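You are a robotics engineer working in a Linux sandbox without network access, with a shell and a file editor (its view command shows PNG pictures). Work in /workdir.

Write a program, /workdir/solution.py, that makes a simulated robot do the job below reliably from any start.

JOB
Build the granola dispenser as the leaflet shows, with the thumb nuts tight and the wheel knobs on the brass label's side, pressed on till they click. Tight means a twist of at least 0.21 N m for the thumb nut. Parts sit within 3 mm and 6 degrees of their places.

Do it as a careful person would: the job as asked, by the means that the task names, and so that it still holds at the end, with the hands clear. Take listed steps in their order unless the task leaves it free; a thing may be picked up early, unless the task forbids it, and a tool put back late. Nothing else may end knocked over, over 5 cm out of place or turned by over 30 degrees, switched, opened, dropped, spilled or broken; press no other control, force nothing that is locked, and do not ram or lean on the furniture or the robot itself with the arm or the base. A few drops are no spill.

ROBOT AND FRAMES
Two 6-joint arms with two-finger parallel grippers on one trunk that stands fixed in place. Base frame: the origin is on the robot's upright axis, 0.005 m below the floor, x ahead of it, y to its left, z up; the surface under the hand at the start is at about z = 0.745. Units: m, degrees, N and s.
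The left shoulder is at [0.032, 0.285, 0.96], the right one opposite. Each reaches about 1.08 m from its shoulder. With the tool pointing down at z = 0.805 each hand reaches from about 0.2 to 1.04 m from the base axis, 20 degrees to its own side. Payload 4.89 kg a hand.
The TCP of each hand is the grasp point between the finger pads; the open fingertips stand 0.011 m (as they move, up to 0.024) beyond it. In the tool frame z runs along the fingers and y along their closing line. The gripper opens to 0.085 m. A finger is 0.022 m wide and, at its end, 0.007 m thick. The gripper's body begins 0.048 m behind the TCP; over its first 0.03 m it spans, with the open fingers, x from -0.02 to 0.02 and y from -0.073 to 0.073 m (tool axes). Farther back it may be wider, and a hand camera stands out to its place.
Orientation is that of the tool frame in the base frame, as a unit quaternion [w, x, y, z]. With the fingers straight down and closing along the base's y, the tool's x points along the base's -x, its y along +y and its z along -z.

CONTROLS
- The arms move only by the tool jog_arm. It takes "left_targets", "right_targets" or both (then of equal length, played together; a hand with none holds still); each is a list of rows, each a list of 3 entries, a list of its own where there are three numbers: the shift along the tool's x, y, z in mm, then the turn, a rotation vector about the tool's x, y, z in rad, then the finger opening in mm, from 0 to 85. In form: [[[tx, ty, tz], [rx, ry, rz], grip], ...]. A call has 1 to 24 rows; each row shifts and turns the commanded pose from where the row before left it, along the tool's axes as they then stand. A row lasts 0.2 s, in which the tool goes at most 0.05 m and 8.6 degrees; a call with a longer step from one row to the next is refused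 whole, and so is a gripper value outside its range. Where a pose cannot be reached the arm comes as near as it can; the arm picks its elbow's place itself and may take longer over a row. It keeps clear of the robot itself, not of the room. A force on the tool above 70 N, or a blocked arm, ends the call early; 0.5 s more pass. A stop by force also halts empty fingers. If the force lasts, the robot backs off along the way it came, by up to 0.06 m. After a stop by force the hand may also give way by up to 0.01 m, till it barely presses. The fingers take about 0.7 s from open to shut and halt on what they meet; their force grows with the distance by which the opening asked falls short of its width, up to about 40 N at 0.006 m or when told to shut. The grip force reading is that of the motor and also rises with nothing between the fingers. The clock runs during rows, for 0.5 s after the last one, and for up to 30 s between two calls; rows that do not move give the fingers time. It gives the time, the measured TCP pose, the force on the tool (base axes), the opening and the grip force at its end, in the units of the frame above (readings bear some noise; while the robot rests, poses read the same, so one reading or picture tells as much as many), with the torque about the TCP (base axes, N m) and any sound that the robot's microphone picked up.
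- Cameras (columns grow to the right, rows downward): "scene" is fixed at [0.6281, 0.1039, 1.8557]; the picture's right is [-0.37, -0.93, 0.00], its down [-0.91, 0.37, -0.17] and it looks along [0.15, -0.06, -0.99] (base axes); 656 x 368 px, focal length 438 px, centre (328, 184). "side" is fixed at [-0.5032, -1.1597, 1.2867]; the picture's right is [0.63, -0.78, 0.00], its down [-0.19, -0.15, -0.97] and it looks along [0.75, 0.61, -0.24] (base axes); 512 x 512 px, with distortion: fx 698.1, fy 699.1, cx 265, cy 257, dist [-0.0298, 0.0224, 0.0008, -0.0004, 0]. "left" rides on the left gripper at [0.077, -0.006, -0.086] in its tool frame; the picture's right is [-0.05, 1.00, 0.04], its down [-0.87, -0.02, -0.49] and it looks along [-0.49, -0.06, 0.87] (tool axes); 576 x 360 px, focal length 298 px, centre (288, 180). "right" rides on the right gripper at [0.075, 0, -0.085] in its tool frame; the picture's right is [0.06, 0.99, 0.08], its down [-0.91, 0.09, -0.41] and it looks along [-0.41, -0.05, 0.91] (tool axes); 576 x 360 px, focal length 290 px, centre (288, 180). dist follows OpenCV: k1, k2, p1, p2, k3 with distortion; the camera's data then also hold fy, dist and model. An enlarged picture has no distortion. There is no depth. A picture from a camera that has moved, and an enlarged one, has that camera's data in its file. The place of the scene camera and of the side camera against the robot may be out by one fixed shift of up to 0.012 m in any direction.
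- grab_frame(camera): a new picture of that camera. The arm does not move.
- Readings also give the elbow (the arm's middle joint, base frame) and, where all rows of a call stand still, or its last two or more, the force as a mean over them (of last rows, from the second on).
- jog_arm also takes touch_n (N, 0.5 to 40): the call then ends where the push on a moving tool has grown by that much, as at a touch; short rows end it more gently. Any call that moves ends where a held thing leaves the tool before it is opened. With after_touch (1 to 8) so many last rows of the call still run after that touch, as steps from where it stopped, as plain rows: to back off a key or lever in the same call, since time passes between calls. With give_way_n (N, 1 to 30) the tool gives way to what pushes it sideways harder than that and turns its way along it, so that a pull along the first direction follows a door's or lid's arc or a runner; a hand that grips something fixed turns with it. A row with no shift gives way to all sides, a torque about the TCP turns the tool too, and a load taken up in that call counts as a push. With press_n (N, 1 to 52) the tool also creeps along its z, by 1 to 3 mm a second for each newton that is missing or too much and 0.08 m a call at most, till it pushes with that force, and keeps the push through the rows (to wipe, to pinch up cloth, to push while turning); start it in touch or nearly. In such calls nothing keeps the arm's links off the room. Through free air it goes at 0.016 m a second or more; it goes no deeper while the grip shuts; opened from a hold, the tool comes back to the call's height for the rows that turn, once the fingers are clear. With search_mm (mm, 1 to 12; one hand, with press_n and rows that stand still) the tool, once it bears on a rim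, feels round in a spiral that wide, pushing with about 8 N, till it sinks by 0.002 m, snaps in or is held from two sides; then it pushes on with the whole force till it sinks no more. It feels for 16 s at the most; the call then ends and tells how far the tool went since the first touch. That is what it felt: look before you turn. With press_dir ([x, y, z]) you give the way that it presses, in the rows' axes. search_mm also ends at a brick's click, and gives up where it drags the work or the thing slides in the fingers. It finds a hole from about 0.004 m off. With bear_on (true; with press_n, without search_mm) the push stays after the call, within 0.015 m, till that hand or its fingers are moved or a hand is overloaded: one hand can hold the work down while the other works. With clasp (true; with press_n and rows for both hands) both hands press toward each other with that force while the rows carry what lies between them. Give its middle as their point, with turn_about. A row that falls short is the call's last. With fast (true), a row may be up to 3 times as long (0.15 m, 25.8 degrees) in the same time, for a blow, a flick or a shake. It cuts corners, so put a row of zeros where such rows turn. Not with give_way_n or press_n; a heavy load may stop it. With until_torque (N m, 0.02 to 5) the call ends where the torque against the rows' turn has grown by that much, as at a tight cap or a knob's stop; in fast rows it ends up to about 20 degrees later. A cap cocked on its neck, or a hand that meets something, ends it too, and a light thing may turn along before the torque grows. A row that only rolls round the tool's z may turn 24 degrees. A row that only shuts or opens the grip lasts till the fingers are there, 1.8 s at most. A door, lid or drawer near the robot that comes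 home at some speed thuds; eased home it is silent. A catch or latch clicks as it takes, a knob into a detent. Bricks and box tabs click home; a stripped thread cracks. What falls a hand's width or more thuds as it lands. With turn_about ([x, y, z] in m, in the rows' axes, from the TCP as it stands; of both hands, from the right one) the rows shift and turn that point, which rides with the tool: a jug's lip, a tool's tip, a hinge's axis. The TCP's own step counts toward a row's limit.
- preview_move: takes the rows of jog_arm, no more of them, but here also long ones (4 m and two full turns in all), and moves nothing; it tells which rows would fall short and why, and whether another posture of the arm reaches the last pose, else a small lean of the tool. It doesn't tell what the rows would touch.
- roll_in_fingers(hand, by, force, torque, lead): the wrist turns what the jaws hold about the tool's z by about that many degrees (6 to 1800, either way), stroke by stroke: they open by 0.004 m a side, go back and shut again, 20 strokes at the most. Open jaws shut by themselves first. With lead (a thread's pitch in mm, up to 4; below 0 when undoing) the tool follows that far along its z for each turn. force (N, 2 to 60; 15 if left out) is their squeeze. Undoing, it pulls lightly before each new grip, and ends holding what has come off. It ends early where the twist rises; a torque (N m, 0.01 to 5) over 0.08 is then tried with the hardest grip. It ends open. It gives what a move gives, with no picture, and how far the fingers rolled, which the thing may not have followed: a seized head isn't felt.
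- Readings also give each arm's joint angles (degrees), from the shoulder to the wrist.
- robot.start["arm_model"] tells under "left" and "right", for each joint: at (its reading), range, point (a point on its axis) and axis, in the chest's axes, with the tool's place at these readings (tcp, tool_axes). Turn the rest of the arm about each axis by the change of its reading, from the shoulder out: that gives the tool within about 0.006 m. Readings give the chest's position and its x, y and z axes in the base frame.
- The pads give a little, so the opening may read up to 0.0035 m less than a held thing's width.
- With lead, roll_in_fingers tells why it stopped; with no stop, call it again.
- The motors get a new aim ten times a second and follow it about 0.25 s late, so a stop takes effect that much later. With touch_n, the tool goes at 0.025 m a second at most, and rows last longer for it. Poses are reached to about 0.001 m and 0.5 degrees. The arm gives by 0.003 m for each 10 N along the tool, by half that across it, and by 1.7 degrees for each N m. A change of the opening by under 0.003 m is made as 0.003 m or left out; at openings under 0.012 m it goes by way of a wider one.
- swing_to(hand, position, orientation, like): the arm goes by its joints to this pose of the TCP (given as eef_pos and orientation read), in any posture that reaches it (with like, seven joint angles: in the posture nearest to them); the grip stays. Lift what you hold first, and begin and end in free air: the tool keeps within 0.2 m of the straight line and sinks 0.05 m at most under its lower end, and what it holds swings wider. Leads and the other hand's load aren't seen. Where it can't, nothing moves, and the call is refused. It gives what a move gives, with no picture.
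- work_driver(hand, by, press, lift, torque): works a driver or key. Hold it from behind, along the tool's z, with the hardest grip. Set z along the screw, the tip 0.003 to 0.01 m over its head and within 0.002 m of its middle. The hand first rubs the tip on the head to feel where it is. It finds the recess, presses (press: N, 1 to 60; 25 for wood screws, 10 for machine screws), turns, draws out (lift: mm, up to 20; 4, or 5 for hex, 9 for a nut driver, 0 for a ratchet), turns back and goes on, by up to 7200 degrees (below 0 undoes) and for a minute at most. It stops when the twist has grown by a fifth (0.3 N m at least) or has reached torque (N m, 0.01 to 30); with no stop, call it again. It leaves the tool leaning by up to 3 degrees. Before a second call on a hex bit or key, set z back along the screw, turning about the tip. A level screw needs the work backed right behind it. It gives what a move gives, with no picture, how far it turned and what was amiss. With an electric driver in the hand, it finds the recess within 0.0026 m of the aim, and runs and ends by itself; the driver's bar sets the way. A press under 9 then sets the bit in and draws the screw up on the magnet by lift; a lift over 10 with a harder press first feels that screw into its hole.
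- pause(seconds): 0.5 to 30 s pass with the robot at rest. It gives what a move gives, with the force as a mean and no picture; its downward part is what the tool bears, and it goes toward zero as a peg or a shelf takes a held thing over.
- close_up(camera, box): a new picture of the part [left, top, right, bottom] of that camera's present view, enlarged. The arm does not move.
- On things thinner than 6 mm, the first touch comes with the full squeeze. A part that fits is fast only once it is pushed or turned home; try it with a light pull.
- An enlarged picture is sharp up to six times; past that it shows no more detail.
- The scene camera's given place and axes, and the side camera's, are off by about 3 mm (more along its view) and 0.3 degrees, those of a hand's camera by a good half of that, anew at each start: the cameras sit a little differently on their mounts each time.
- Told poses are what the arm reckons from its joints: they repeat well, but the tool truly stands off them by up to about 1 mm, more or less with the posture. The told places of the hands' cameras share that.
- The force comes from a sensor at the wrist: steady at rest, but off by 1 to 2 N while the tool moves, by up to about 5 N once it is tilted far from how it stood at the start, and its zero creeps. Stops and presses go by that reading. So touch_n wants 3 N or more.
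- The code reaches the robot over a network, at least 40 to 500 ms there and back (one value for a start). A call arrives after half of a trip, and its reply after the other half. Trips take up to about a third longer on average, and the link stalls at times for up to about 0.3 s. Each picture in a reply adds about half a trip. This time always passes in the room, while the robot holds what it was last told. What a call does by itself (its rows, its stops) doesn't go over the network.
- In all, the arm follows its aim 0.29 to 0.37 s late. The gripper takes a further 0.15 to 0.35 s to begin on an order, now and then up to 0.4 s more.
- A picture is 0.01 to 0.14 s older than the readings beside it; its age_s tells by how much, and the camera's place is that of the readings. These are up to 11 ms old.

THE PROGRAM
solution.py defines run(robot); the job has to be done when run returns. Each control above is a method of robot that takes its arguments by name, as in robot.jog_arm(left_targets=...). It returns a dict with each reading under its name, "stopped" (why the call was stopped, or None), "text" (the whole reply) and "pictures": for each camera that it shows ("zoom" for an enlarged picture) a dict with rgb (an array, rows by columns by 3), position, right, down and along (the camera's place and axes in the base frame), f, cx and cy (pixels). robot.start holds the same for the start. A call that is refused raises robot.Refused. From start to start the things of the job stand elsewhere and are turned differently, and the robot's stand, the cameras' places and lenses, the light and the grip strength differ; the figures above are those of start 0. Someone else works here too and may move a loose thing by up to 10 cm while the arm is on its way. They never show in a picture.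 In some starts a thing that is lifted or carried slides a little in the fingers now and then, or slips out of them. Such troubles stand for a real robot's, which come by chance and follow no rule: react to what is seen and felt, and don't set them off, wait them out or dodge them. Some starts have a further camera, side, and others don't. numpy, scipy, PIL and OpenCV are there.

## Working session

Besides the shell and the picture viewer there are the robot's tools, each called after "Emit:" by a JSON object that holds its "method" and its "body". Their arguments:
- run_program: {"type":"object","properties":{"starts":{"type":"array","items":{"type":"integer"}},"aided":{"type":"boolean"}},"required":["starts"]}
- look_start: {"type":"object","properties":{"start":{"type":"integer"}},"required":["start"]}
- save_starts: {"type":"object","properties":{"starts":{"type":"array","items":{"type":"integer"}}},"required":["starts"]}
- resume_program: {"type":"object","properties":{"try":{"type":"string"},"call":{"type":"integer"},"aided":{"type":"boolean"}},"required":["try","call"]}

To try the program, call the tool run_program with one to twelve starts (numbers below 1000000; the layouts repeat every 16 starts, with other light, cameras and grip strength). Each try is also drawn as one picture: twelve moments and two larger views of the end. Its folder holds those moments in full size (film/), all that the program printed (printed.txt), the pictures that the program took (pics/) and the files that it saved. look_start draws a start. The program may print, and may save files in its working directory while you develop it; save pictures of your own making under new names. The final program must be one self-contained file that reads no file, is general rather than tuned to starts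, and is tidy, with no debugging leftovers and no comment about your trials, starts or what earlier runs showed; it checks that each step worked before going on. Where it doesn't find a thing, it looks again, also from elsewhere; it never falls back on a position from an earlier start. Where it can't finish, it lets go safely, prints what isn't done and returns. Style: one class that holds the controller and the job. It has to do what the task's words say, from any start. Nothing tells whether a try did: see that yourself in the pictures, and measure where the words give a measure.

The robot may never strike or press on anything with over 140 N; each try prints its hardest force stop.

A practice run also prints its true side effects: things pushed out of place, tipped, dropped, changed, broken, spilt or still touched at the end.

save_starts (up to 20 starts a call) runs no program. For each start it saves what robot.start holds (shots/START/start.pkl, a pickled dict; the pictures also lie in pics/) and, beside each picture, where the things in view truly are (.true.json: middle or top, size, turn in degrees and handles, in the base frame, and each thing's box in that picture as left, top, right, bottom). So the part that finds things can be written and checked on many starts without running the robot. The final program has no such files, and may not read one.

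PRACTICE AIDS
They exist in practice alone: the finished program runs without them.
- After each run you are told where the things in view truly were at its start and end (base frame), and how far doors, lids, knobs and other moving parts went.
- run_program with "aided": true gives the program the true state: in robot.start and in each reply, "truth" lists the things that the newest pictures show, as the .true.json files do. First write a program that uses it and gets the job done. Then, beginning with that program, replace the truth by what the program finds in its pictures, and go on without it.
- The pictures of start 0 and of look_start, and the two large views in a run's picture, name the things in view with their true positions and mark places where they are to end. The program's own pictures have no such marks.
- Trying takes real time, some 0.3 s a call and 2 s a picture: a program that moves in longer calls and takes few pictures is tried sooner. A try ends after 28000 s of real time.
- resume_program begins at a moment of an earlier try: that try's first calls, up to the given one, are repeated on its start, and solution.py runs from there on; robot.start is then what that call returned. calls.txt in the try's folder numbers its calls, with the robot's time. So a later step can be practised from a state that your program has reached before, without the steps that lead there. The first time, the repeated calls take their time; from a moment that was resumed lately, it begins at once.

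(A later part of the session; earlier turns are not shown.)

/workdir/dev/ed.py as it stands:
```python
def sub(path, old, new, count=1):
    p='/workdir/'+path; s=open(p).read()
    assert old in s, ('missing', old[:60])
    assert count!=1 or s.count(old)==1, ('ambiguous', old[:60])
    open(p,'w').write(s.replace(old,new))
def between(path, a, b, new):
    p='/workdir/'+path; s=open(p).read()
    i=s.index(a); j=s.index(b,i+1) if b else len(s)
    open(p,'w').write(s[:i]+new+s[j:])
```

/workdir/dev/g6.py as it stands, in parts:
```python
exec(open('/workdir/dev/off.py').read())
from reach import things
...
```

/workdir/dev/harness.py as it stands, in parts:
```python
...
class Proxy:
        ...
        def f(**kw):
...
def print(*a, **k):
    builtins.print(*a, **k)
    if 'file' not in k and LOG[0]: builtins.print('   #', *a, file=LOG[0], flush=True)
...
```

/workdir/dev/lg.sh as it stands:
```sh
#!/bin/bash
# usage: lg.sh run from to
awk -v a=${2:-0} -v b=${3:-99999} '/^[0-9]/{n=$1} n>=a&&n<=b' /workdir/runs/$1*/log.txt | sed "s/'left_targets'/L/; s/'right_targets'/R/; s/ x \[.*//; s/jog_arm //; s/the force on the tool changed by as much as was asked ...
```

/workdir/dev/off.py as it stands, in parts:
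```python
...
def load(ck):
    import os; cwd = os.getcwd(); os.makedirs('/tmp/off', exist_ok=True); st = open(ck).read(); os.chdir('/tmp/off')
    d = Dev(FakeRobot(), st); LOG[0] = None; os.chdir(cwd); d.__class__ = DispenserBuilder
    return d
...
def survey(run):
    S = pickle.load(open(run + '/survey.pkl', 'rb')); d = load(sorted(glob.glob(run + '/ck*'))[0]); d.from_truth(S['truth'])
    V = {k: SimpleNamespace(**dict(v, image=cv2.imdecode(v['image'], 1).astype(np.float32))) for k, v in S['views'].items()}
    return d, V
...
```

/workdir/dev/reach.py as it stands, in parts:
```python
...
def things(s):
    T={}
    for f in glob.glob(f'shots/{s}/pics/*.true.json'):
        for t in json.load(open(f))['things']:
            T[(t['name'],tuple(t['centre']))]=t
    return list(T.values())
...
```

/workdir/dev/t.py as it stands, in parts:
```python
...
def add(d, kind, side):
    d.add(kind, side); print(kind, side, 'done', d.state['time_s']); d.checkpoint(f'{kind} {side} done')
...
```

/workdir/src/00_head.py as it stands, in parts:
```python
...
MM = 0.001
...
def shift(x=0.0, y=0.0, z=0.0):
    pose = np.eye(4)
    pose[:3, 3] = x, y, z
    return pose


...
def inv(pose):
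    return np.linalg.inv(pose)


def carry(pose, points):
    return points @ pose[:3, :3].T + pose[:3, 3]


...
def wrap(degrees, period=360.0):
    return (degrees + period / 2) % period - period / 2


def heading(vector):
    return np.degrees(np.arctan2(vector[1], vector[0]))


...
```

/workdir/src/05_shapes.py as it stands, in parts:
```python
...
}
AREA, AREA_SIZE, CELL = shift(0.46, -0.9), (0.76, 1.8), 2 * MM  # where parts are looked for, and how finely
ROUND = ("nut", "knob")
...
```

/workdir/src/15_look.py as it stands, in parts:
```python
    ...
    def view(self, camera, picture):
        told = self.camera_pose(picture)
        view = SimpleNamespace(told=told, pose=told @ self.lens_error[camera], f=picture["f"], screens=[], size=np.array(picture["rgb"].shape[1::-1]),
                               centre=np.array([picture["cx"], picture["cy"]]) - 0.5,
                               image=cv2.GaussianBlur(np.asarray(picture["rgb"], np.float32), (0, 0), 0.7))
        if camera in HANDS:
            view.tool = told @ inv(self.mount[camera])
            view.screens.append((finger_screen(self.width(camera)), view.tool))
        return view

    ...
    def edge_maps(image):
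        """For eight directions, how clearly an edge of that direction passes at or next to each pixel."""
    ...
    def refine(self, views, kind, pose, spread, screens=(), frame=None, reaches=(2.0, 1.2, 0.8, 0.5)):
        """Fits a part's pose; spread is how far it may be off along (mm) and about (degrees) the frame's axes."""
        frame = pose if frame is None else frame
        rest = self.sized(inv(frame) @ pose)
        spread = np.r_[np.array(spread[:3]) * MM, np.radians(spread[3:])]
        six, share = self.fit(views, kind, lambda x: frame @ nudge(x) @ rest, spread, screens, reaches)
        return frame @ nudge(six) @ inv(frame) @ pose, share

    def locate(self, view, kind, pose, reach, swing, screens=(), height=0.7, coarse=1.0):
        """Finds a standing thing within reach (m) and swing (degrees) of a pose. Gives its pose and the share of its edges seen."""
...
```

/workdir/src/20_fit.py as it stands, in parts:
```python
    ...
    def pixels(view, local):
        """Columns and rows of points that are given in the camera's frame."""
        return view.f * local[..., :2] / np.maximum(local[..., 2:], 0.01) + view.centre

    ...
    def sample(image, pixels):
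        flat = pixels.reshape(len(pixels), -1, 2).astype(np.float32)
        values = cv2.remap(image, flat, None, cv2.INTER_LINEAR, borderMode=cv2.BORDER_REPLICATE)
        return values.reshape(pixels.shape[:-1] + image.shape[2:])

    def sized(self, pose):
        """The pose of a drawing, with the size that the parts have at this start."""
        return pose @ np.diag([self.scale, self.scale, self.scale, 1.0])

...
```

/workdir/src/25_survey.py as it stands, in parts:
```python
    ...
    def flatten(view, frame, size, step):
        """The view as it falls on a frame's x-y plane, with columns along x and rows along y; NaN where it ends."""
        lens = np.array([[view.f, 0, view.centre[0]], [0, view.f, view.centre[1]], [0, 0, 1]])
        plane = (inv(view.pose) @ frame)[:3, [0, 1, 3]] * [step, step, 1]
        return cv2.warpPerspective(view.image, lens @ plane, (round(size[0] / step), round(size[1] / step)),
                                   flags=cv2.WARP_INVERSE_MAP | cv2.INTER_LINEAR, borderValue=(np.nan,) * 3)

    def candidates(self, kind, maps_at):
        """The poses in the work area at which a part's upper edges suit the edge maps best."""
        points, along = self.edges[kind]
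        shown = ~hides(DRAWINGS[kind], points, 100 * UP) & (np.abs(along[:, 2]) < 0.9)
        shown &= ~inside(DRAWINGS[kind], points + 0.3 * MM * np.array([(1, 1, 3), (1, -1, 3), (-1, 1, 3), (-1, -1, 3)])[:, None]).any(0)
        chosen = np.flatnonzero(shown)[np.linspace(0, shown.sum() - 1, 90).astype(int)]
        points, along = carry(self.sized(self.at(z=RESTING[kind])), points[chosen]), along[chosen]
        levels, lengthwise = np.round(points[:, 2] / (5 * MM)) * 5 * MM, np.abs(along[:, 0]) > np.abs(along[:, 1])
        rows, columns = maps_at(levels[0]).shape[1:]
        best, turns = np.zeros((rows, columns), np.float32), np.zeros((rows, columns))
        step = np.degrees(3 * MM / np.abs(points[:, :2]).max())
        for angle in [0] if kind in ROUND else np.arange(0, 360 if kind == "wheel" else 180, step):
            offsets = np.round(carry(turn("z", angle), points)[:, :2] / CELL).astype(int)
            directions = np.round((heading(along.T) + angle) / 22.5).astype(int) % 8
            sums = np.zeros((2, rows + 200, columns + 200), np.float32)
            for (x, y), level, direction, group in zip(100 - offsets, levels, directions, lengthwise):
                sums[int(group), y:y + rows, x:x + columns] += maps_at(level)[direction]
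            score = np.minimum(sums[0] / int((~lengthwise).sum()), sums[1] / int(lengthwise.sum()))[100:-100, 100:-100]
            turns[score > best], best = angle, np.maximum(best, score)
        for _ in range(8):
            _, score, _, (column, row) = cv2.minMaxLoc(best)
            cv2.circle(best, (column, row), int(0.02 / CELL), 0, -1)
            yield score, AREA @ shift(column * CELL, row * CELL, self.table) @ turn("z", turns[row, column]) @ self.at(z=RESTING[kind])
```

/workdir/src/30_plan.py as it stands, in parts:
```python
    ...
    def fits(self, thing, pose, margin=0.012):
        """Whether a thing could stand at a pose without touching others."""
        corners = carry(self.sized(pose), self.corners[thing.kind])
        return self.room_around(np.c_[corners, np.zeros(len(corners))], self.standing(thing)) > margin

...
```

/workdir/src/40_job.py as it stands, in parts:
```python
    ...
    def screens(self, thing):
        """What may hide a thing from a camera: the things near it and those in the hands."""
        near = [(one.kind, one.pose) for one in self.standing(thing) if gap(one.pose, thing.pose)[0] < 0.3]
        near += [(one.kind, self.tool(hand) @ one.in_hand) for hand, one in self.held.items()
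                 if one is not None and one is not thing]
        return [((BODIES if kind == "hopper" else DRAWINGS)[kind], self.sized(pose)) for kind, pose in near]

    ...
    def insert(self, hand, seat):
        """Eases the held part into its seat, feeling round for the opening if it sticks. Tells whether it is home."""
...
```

```bash
cd /workdir && python3 - <<'EOF'
import sys; sys.path.insert(0,'dev')
from ed import *
sub('src/05_shapes.py','''AREA, AREA_SIZE''','''# Where a part shows its colour (a rectangle's half sides and height), and the ranges of its warmth
# (red over blue), greenness (green over red) and brightness. The plainest to tell come first.
COLOURS = {
    "bridge": ((100, 22, 10), (-0.06, 0.12), (-0.07, 0.06), (90, 256)),
    "base": ((100, 55, 14), (0.02, 0.5), (-0.27, -0.01), (25, 170)),
    "lid": ((35, 22, 9.6), (-0.4, -0.02), (0.06, 0.45), (40, 220)),
    "knob": ((7, 7, 24), (-0.1, 0.22), (-0.1, 0.06), (0, 110)),
    "wheel": ((8, 10, 8), (0.22, 0.8), (-0.5, -0.13), (50, 200)),
    "nut": ((7, 7, 15), (0.08, 0.7), (-0.22, 0.02), (40, 240)),
    "chute": ((25, 20, 72), (-0.05, 0.15), (-0.09, 0.05), (100, 256)),
    "dish": ((20, 10, 3), (-0.06, 0.14), (-0.07, 0.05), (40, 256)),
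    "hopper": ((27, 22, 13), (-0.3, 0.13), (-0.02, 0.35), (45, 190)),
}
AREA, AREA_SIZE''')
open('src/25_survey.py','a').write('''
    def coloured(self, view, kind, pose):
        """Whether the view shows a part's colour at a pose."""
        half, *ranges = COLOURS[kind]
        points = np.array([(a, b, 1) for a, b in itertools.product((-1, 0, 1), repeat=2) if a or b]) * half * MM
        red, green, blue = np.median(self.sample(view.image, self.pixels(view, carry(inv(view.pose) @ self.sized(pose), points))), 0)
        total = red + green + blue
        values = (red - blue) / (total + 30), (green - red) / (total + 30), total / 3
        return all(low < value < high for value, (low, high) in zip(values, ranges))

    def spot(self, view, kind):
        """The likeliest pose in a view for a part that stands clear of the known things, or None."""
        found = []
        for score, rough in self.candidates(view, kind):
            thing = SimpleNamespace(kind=kind, pose=rough)
            if self.fits(thing, rough, -2 * MM):
                pose, share = self.refine([view], kind, rough, (3, 3, 2, 0.05, 0.05, 3), self.screens(thing),
                                          shift(*rough[:3, 3]), (4, 3, 2, 1.5))
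                found.append((score * share, self.coloured(view, kind, pose), pose, score, share))
        return found
''')
sub('src/25_survey.py','''    def candidates(self, kind, maps_at):
        """The poses in the work area at which a part's upper edges suit the edge maps best."""
''','''    def level_maps(self, view, height):
        """The edge maps of the work area for edges at some height over the table."""
        if height not in view.levels:
            flat = self.flatten(view, AREA @ shift(z=self.table + height), AREA_SIZE, CELL / 2)
            view.levels[height] = self.edge_maps(flat)[:, ::2, ::2].copy()
        return view.levels[height]

    def candidates(self, view, kind):
        """The poses in the work area at which a part's upper edges suit a view best, and how well."""
''')
sub('src/25_survey.py','maps_at(levels[0])','self.level_maps(view, levels[0])')
sub('src/25_survey.py','maps_at(level)','self.level_maps(view, level)')
sub('src/15_look.py','screens=[], size','screens=[], levels={}, size')
sub('dev/off.py',"dict(v, image=","dict(v, levels={}, image=")
EOF
cat > dev/g4.py <<'EOF'
exec(open('/workdir/dev/off.py').read())
cv2.setNumThreads(1)
R={}
for run in sorted(glob.glob('runs/021_*'))[int(sys.argv[1])::2]:
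  for cam in sys.argv[2:]:
    d,V=survey(run); v=V[cam]; true=d.things; d.things=[]; t0=time.time()
    L,b=d.locate(V['scene'],'leaflet',shift(1.05,0.25,d.table),0.55,35,coarse=6,height=2)
    d.things.append(SimpleNamespace(kind='leaflet',pose=L,lost=False))
    out=[]; tt=[]
    for kind in COLOURS:
        t0=time.time(); add=[]
        for m,col,q,sc,sh in d.spot(v,kind):
            near=min(true,key=lambda t:np.linalg.norm((t.pose-q)[:2,3])); dist=np.linalg.norm((near.pose-q)[:2,3])
            da=0 if kind in ROUND else abs(wrap(heading(q[:3,0])-heading(near.pose[:3,0]),360 if kind=='wheel' else 180))
            out.append((kind,sc,sh,q,near.kind if dist<0.1 else '-',dist,near.kind==kind and dist<0.022 and da<10,col))
            if out[-1][6]: add.append(SimpleNamespace(kind=kind,pose=q,lost=False))
        d.things+=add; tt.append(round(time.time()-t0,1))
    R[run+cam[0]]=out; print(run,tt,flush=True)
pickle.dump(R,open(f'/tmp/c{sys.argv[1]}.pkl','wb'))
EOF
(OMP_NUM_THREADS=1 python3 dev/g4.py 0 scene & OMP_NUM_THREADS=1 python3 dev/g4.py 1 scene; wait) | tail -2
cat > dev/g5.py <<'EOF'
import pickle
R={**pickle.load(open('/tmp/c0.pkl','rb')),**pickle.load(open('/tmp/c1.pkl','rb'))}
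r2=lambda x:round(float(x),2)
for kind in 'base bridge dish nut chute wheel knob hopper lid'.split():
    T=sorted((r2(c[1]*c[2]),r2(c[2]),r[14:]) for r in R for c in R[r] if c[0]==kind and c[6])
    F=sorted(((r2(c[1]*c[2]),r2(c[2]),c[4],int(c[5]*1000),r[14:],c[7]) for r in R for c in R[r] if c[0]==kind and not c[6]),reverse=True)
    print(kind,len(T),'true',T[:4],T[-1][0],'miscoloured',[r[14:] for r in R for c in R[r] if c[0]==kind and c[6] and not c[7]]); print('    false',F[:2],'coloured',[f[:5] for f in F if f[5]][:4])
EOF
python3 dev/g5.py | tr -d "'"
```

```text
runs/021_start9 [1.8, 2.5, 0.8, 0.1, 1.6, 0.0, 0.8, 0.5, 0.9]
runs/021_start8 [1.8, 2.3, 0.8, 0.2, 1.4, 0.1, 0.9, 0.6, 0.8]
base 12 true [(0.45, 0.84, 19s), (0.52, 0.86, 2s), (0.52, 0.95, 1s), (0.52, 0.96, 9s)] 0.6 miscoloured []
    false [(0.15, 0.52, -, 100, 6s, True), (0.14, 0.53, base, 31, 7s, True)] coloured [(0.15, 0.52, -, 100, 6s), (0.14, 0.53, base, 31, 7s), (0.14, 0.5, base, 44, 6s), (0.13, 0.5, base, 97, 7s)]
bridge 12 true [(0.48, 0.7, 30s), (0.51, 0.75, 13s), (0.52, 0.7, 1s), (0.54, 0.83, 19s)] 0.67 miscoloured []
    false [(0.14, 0.45, knob, 93, 19s, True), (0.14, 0.44, -, 199, 6s, False)] coloured [(0.14, 0.45, knob, 93, 19s), (0.11, 0.43, chute, 64, 7s), (0.09, 0.34, bridge, 25, 30s), (0.09, 0.31, -, 235, 0s)]
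dish 24 true [(0.38, 0.58, 13s), (0.42, 0.71, 19s), (0.44, 0.71, 19s), (0.46, 0.78, 0s)] 0.6 miscoloured []
    false [(0.34, 0.62, hopper, 54, 30s, True), (0.28, 0.63, hopper, 52, 7s, True)] coloured [(0.34, 0.62, hopper, 54, 30s), (0.28, 0.63, hopper, 52, 7s), (0.27, 0.57, hopper, 16, 30s), (0.23, 0.51, hopper, 60, 0s)]
nut 24 true [(0.53, 0.83, 6s), (0.56, 0.89, 1s), (0.57, 0.86, 6s), (0.58, 0.85, 19s)] 0.67 miscoloured []
    false [(0.27, 0.54, -, 106, 6s, False), (0.22, 0.43, -, 123, 19s, False)] coloured [(0.06, 0.11, -, 139, 19s)]
chute 25 true [(0.16, 0.51, 9s), (0.37, 0.76, 19s), (0.41, 0.93, 6s), (0.43, 0.95, 7s)] 0.56 miscoloured []
    false [(0.27, 0.67, hopper, 8, 30s, True), (0.26, 0.57, hopper, 8, 13s, False)] coloured [(0.27, 0.67, hopper, 8, 30s), (0.25, 0.69, hopper, 8, 7s), (0.2, 0.58, chute, 27, 0s), (0.17, 0.49, hopper, 40, 30s)]
wheel 24 true [(0.33, 0.74, 5s), (0.36, 0.62, 6s), (0.36, 0.8, 19s), (0.38, 0.9, 9s)] 0.54 miscoloured []
    false [(0.3, 0.59, chute, 13, 19s, False), (0.29, 0.62, chute, 25, 30s, False)] coloured [(0.2, 0.47, wheel, 30, 1s), (0.2, 0.43, hopper, 4, 30s), (0.08, 0.22, -, 281, 10s), (0.06, 0.17, -, 150, 6s)]
knob 24 true [(0.57, 0.73, 19s), (0.6, 0.77, 6s), (0.64, 0.95, 8s), (0.65, 0.87, 1s)] 0.76 miscoloured []
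    false [(0.44, 0.76, nut, 8, 0s, False), (0.43, 0.76, nut, 14, 13s, False)] coloured [(0.18, 0.43, hopper, 5, 8s), (0.18, 0.37, bridge, 51, 7s), (0.17, 0.37, bridge, 40, 1s)]
hopper 24 true [(0.41, 0.92, 5s), (0.43, 0.96, 2s), (0.44, 0.98, 9s), (0.45, 0.9, 1s)] 0.58 miscoloured []
    false [(0.2, 0.56, dish, 28, 6s, False), (0.19, 0.44, lid, 78, 7s, True)] coloured [(0.19, 0.44, lid, 78, 7s), (0.18, 0.51, hopper, 27, 8s), (0.17, 0.47, dish, 33, 2s), (0.17, 0.45, dish, 20, 19s)]
lid 24 true [(0.38, 0.62, 1s), (0.39, 0.7, 10s), (0.41, 0.61, 2s), (0.41, 0.62, 9s)] 0.59 miscoloured []
    false [(0.4, 0.8, hopper, 13, 10s, False), (0.38, 0.79, hopper, 40, 10s, False)] coloured []
```

```bash
cd /workdir && python3 - <<'EOF'
import sys; sys.path.insert(0,'dev')
from ed import *
h='''    "hopper": ((27, 22, 13), (-0.3, 0.13), (-0.02, 0.35), (45, 190)),\n'''
sub('src/05_shapes.py',h,'')
sub('src/05_shapes.py','''    "chute": ((25, 20''',h+'''    "chute": ((25, 20''')
EOF
(OMP_NUM_THREADS=1 python3 dev/g4.py 0 left right & OMP_NUM_THREADS=1 python3 dev/g4.py 1 left right; wait) | tail -1; python3 dev/g5.py | tr -d "'"
```

```text
runs/021_start9 [1.9, 2.7, 0.8, 0.1, 1.6, 0.0, 1.0, 0.9, 0.6]
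base 22 true [(0.17, 0.88, 7r), (0.22, 0.51, 13r), (0.3, 0.76, 1l), (0.32, 0.53, 6r)] 0.57 miscoloured []
    false [(0.15, 0.52, base, 99, 7l, True), (0.14, 0.51, base, 36, 7l, True)] coloured [(0.15, 0.52, base, 99, 7l), (0.14, 0.51, base, 36, 7l), (0.14, 0.44, base, 39, 5r), (0.13, 0.54, base, 35, 5l)]
bridge 19 true [(0.13, 0.57, 19r), (0.22, 0.88, 7r), (0.22, 0.9, 0l), (0.29, 0.71, 2l)] 0.65 miscoloured []
    false [(0.15, 0.51, base, 35, 0l, False), (0.14, 0.47, base, 50, 8l, False)] coloured [(0.13, 0.46, base, 27, 30r), (0.13, 0.42, knob, 91, 19r), (0.12, 0.48, base, 25, 2l), (0.12, 0.47, -, 105, 6r)]
dish 25 true [(0.3, 0.59, 9l), (0.33, 0.54, 30l), (0.33, 0.54, 5r), (0.37, 0.66, 0r)] 0.58 miscoloured []
    false [(0.22, 0.57, -, 269, 8r, True), (0.2, 0.52, -, 283, 8r, True)] coloured [(0.22, 0.57, -, 269, 8r), (0.2, 0.52, -, 283, 8r), (0.2, 0.48, bridge, 93, 13l), (0.19, 0.52, -, 108, 5r)]
nut 22 true [(0.44, 0.89, 13l), (0.46, 0.95, 2r), (0.53, 0.83, 1l), (0.54, 0.79, 10r)] 0.7 miscoloured []
    false [(0.47, 0.91, base, 92, 19r, False), (0.4, 0.76, base, 89, 8l, False)] coloured [(0.21, 0.62, bridge, 52, 10r), (0.21, 0.55, bridge, 45, 8r), (0.2, 0.48, bridge, 52, 6l), (0.18, 0.43, bridge, 57, 6r)]
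chute 23 true [(0.15, 0.44, 13l), (0.16, 0.42, 7r), (0.16, 0.52, 9r), (0.26, 0.61, 6l)] 0.54 miscoloured []
    false [(0.19, 0.56, dish, 87, 5l, False), (0.16, 0.49, chute, 26, 8r, True)] coloured [(0.16, 0.49, chute, 26, 8r), (0.14, 0.45, dish, 37, 9r), (0.13, 0.46, wheel, 44, 13r), (0.13, 0.42, chute, 46, 30r)]
wheel 23 true [(0.14, 0.3, 19r), (0.23, 0.69, 9r), (0.31, 0.73, 13r), (0.32, 0.76, 5r)] 0.49 miscoloured []
    false [(0.39, 0.77, wheel, 0, 19r, True), (0.27, 0.63, chute, 1, 5l, False)] coloured [(0.39, 0.77, wheel, 0, 19r), (0.22, 0.53, wheel, 0, 0r), (0.18, 0.5, wheel, 18, 30l), (0.18, 0.4, chute, 44, 30r)]
knob 29 true [(0.35, 0.97, 1r), (0.35, 0.97, 6r), (0.36, 0.49, 13l), (0.42, 0.55, 0l)] 0.74 miscoloured []
    false [(0.37, 0.63, nut, 5, 2r, False), (0.34, 0.61, nut, 5, 10r, False)] coloured [(0.21, 0.62, chute, 22, 6l), (0.21, 0.58, -, 337, 0l), (0.17, 0.52, chute, 13, 9r), (0.14, 0.35, bridge, 42, 0r)]
hopper 22 true [(0.12, 0.42, 1l), (0.15, 0.49, 19l), (0.23, 0.85, 13r), (0.25, 0.83, 5r)] 0.55 miscoloured []
    false [(0.21, 0.61, dish, 19, 5l, False), (0.18, 0.55, -, 122, 5l, False)] coloured [(0.14, 0.44, hopper, 43, 9l), (0.1, 0.35, hopper, 38, 9l), (0.1, 0.32, -, 234, 19l), (0.09, 0.3, -, 253, 19l)]
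lid 27 true [(0.24, 0.57, 0l), (0.3, 0.64, 7r), (0.32, 0.54, 10l), (0.35, 0.6, 0r)] 0.59 miscoloured []
    false [(0.26, 0.59, dish, 3, 7l, False), (0.25, 0.59, dish, 6, 2l, False)] coloured []
```

```bash
cd /workdir; ls -l --time-style=full-iso solution.py runs/021_*/printed.txt runs/021_*/f_0001* | awk '{print $7,$9}' | cut -c1-8,19-; grep -h "roll_in" runs/0*/log.txt | cut -c1-420 | tail -7; grep -h "left the tool" runs/0*/log.txt | cut -c1-420
```

```text
09:11:15 runs/021_start0/f_0001_001_pads.jpg
09:12:30 runs/021_start0/printed.txt
09:10:45 runs/021_start1/f_0001_001_pads.jpg
09:11:41 runs/021_start1/printed.txt
09:10:40 runs/021_start10/f_0001_001_pads.jpg
09:11:46 runs/021_start10/printed.txt
09:10:20 runs/021_start13/f_0001_001_pads.jpg
09:11:48 runs/021_start13/printed.txt
09:11:17 runs/021_start19/f_0001_001_pads.jpg
09:12:27 runs/021_start19/printed.txt
09:10:45 runs/021_start2/f_0001_001_pads.jpg
09:11:45 runs/021_start2/printed.txt
09:10:21 runs/021_start30/f_0001_001_pads.jpg
09:11:37 runs/021_start30/printed.txt
09:10:22 runs/021_start5/f_0001_001_pads.jpg
09:11:34 runs/021_start5/printed.txt
09:10:45 runs/021_start6/f_0001_001_pads.jpg
09:12:02 runs/021_start6/printed.txt
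09:11:15 runs/021_start7/f_0001_001_pads.jpg
09:12:14 runs/021_start7/printed.txt
09:11:09 runs/021_start8/f_0001_001_pads.jpg
09:12:15 runs/021_start8/printed.txt
09:10:20 runs/021_start9/f_0001_001_pads.jpg
09:11:26 runs/021_start9/printed.txt
09:09:49 solution.py
128 roll_in_fingers {'hand': 'left', 'by': 1080, 'lead': 1.5, 'torque': 0.3} 288.9 l [0.6463, -0.0141, 0.9143] F[-0.3, 0.0, -0.8] M[0.02, -0.08, 0.0] w0.0 g36.0 fingers rolled: 0.0 | strokes: 0 | stopped: the jaws are shut, and hold nothing
50 roll_in_fingers {'hand': 'left', 'by': 1080, 'lead': 1.5, 'torque': 0.3} 127.9 l [0.8314, 0.0461, 0.8818] F[-0.6, 0.0, 0.5] M[0.02, -0.09, 0.01] w0.0 g27.7 fingers rolled: 120.0 | strokes: 2 | stopped: the grip shut on nothing
66 roll_in_fingers {'hand': 'right', 'by': 1080, 'lead': 1.5, 'torque': 0.3} 155.6 r [0.8553, -0.2762, 0.863] F[0.3, 0.9, 1.4] M[-0.13, 0.05, 0.0] w0.0 g36.8 heard: thud | fingers rolled: 150.0 | strokes: 2 | stopped: the grip shut on nothing
37 roll_in_fingers {'hand': 'right', 'by': 1800, 'lead': 1.5, 'torque': 0.3} 148.0 r [0.8523, -0.0305, 0.8581] F[0.1, 0.5, 0.1] M[-0.09, 0.0, 0.0] w0.042 g0.0 fingers rolled: 1050.0 | strokes: 7
38 roll_in_fingers {'hand': 'right', 'by': 1800, 'lead': 1.5, 'torque': 0.3} 214.7 r [0.8512, -0.0304, 0.8552] F[-0.5, 0.4, 0.4] M[-0.05, -0.07, 0.0] w0.042 g0.0 fingers rolled: 900.0 | strokes: 6
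39 roll_in_fingers {'hand': 'right', 'by': 1800, 'lead': 1.5, 'torque': 0.3} 262.0 r [0.8514, -0.0301, 0.8543] F[-0.1, 0.3, 0.3] M[-0.05, -0.01, 0.0] w0.042 g0.0 fingers rolled: 361.0 | strokes: 5 | stopped: the twist at the wrist rose to the torque asked for
35 jog_arm {'left_targets': 24} 92.4 l [0.663, 0.5291, 0.859] F[0.1, -0.8, 0.1] M[0.14, -0.02, -0.01] w0.038 g1.3 stopped in row 5 (left hand): the held thing left the tool; the commanded pose is now the measured one
35 jog_arm {'left_targets': 24} 92.2 l [0.6612, 0.5283, 0.8589] F[0.4, -0.5, 0.3] M[0.09, 0.03, -0.01] w0.0415 g1.5 stopped in row 5 (left hand): the held thing left the tool; the commanded pose is now the measured one
   #   !! the left arm didn't arrive: stopped in row 5 (left hand): the held thing left the tool; the commanded pose is now the measured one
17 jog_arm {'right_targets': 12} 40.1 r [0.7034, -0.0995, 0.8129] F[-0.7, 0.0, 0.7] M[0.0, -0.08, -0.02] w0.0 g36.4 right joints allow a turn about the tool's z of: [240.0, -100.0] | stopped in row 3 (right hand): the held thing left the tool; the commanded pose is now the measured one
   #   !! the right arm didn't arrive: stopped in row 3 (right hand): the held thing left the tool; the commanded pose is now the measured one
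28 jog_arm {'right_targets': 12} 61.4 r [0.6954, -0.0852, 0.8067] F[-0.7, -0.1, 0.2] M[0.01, -0.1, -0.02] w0.0 g36.3 right joints allow a turn about the tool's z of: [240.0, -100.0] | stopped in row 3 (right hand): the held thing left the tool; the commanded pose is now the measured one
   #   !! the right arm didn't arrive: stopped in row 3 (right hand): the held thing left the tool; the commanded pose is now the measured one
38 jog_arm {'right_targets': 2} 79.3 r [0.6859, -0.097, 0.7694] F[-3.5, 0.3, 5.1] M[-0.08, -0.05, -0.03] w0.0 g32.5 right joints allow a turn about the tool's z of: [240.0, -100.0] | stopped in row 1 (right hand): the held thing left the tool; the commanded pose is now the measured one
95 jog_arm {'right_targets': 24} 212.4 r [0.9484, -0.3613, 0.8983] F[-0.5, 0.9, 0.3] M[-0.13, -0.06, -0.03] w0.0017 g10.6 right joints allow a turn about the tool's z of: [140.0, -210.0] | stopped in row 3 (right hand): the held thing left the tool; the commanded pose is now the measured one
   #   !! the right arm didn't arrive: stopped in row 3 (right hand): the held thing left the tool; the commanded pose is now the measured one
```

```bash
cd /workdir && W=220 dev/lg.sh 019_start10 76 100 | grep -v " fit " | tail -32; W=220 dev/lg.sh 020_start10 | grep -v " fit " | tail -22
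```

```text
76 {R: 13} 188.7 r [0.7281, -0.0057, 0.8535] F[-0.2, 0.7, -0.3] M[-0.11, -0.13, 0.03] w0.0308 g38.6 
   # travel miss [0.5 -0.5 -0.6 | -0.00 -0.21 -0.05]
77 {R: 4} 190.5 r [0.7492, -0.0096, 0.8532] F[-0.8, 0.1, -0.6] M[-0.08, -0.18, 0.07] w0.0308 g38.9 
   # checkpoint 77 knob at mouth
78 {R: 3} 192.1 r [0.7507, -0.0094, 0.8533] F[-0.5, 0.5, -0.5] M[-0.13, -0.14, 0.04] w0.0308 g39.3 
   # step [-0.4 0.1 14.1 | 0.04 -0.10 90.04] [-0.5  0.5 -0.5] None
79 {R: 3} 193.7 r [0.753, -0.0099, 0.8535] F[-1.3, 0.3, -0.4] M[-0.08, -0.23, 0.07] w0.0308 g38.8 
   # step [-0.4 0.3 11.8 | 0.04 -0.10 90.04] [-1.3  0.3 -0.4] None
80 {R: 3} 195.4 r [0.7549, -0.0112, 0.8534] F[-0.5, 0.5, -0.3] M[-0.11, -0.16, 0.04] w0.0308 g38.4 
   # step [0.5 0.2 9.7 | 0.04 -0.10 90.04] [-0.5  0.5 -0.3] None
81 {R: 3} 197.2 r [0.7563, -0.0111, 0.8533] F[-0.4, 0.3, -0.7] M[-0.09, -0.16, 0.06] w0.0308 g38.5 
   # step [0.1 0.1 8.3 | 0.04 -0.10 90.04] [-0.4  0.3 -0.7] None
82 {R: 3} 198.7 r [0.7586, -0.0114, 0.8532] F[-0.5, -0.3, -0.7] M[-0.03, -0.16, 0.09] w0.0308 g39.2 
   # step [-0.1 0.0 6.0 | 0.04 -0.10 90.04] [-0.5 -0.3 -0.7] None
83 {R: 3} 200.3 r [0.7608, -0.012, 0.8533] F[-0.8, 0.5, -0.8] M[-0.14, -0.21, 0.05] w0.0308 g39.0 
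   # step [0.1 0.1 3.7 | 0.04 -0.10 90.04] [-0.8  0.5 -0.8] None
84 {R: 3} 202.0 r [0.763, -0.0124, 0.8533] F[-0.6, 0.3, -1.1] M[-0.1, -0.19, 0.04] w0.0308 g38.9 
   # step [0.0 0.1 1.5 | 0.04 -0.10 90.04] [-0.6  0.3 -1.1] None
85 {R: 3} 203.6 r [0.7642, -0.0122, 0.8535] F[-1.6, 0.6, -0.8] M[-0.1, -0.21, 0.06] w0.0308 g39.0 
   # step [-0.4 0.3 0.4 | 0.04 -0.10 90.04] [-1.6  0.6 -0.8] None
86 {R: 3} 205.2 r [0.765, -0.0124, 0.8536] F[-6.3, 1.9, 0.9] M[-0.06, -0.16, 0.09] w0.0308 g38.7 
   # step [-0.4 0.4 -0.5 | 0.16 0.03 90.08] [-6.3  1.9  0.9] None
87 {R: 3} 206.9 r [0.7656, -0.0121, 0.8545] F[-9.9, 1.8, 2.1] M[-0.08, -0.12, 0.04] w0.0308 g38.5 
   # step [-0.8 1.2 -1.0 | 0.16 0.14 90.09] [-9.9  1.8  2.1] None
88 grab_frame right}  taken
89 grab_frame scene}  taken
right_orientation: [-0.001, -0.632, 0.775, 0.001]
right_ft_force: [-0.7, 0.2, 2.5]
right_mean force: [-0.81, 0.03, 2.08]
right_moment: [0.0, -0.07, 0.03]
right_gripper_width: 0.0763
right_grasp_force: 38.7
right_joint angles: [19.1, 56.6, 0.0, 48.2, 104.6, 89.9, -59.2]
right_elbow: [0.3929, -0.2971, 1.1941]
right joints allow a turn about the tools z of: [230.0, -110.0]
chest position: [-0.0003, -0.0002, 0.96]
chest axes: [[1.0, 0.0, 0.0001], [0.0, 1.0, 0.0], [-0.0001, 0.0, 1.0]]
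heard: snap
101 grab_frame right}  taken
   # [(granola chute, [0.818, -0.023, 0.838], 0), (portion wheel, [0.809, -0.022, 0.847], 90), (wheel knob, [0.777, -0.015, 0.847], 90)]
102 {R: 2} 236.0 r [0.8028, -0.02, 0.8509] F[-0.3, 0.0, 0.4] M[0.02, -0.05, 0.02] w0.0851 g0.1 
103 {R: 11} 239.2 r [0.8029, -0.0198, 0.8995] F[0.0, 0.1, 0.1] M[-0.02, 0.02, 0.0] w0.0851 g0.0 
104 close_up right, box: [201, 150, 388, 267]}  3.08 times; it has an f, cx and cy of its own
   # look wheel moved [-0.1 -2.1 0.2 | 0.00 0.00 0.20]
105 close_up right, box: [296, 164, 454, 264]}  3.60 times; it has an f, cx and cy of its own
   # look knob moved [0.2 0.2 -1.3 | -1.48 0.00 0.00]
   # [0.0 -29.2 0.3 | 96.70 -89.40 -6.56]
   # [(granola chute, [0.818, -0.023, 0.838], 0), (portion wheel, [0.809, -0.022, 0.847], 90), (wheel knob, [0.777, -0.015, 0.847], 90)]
```

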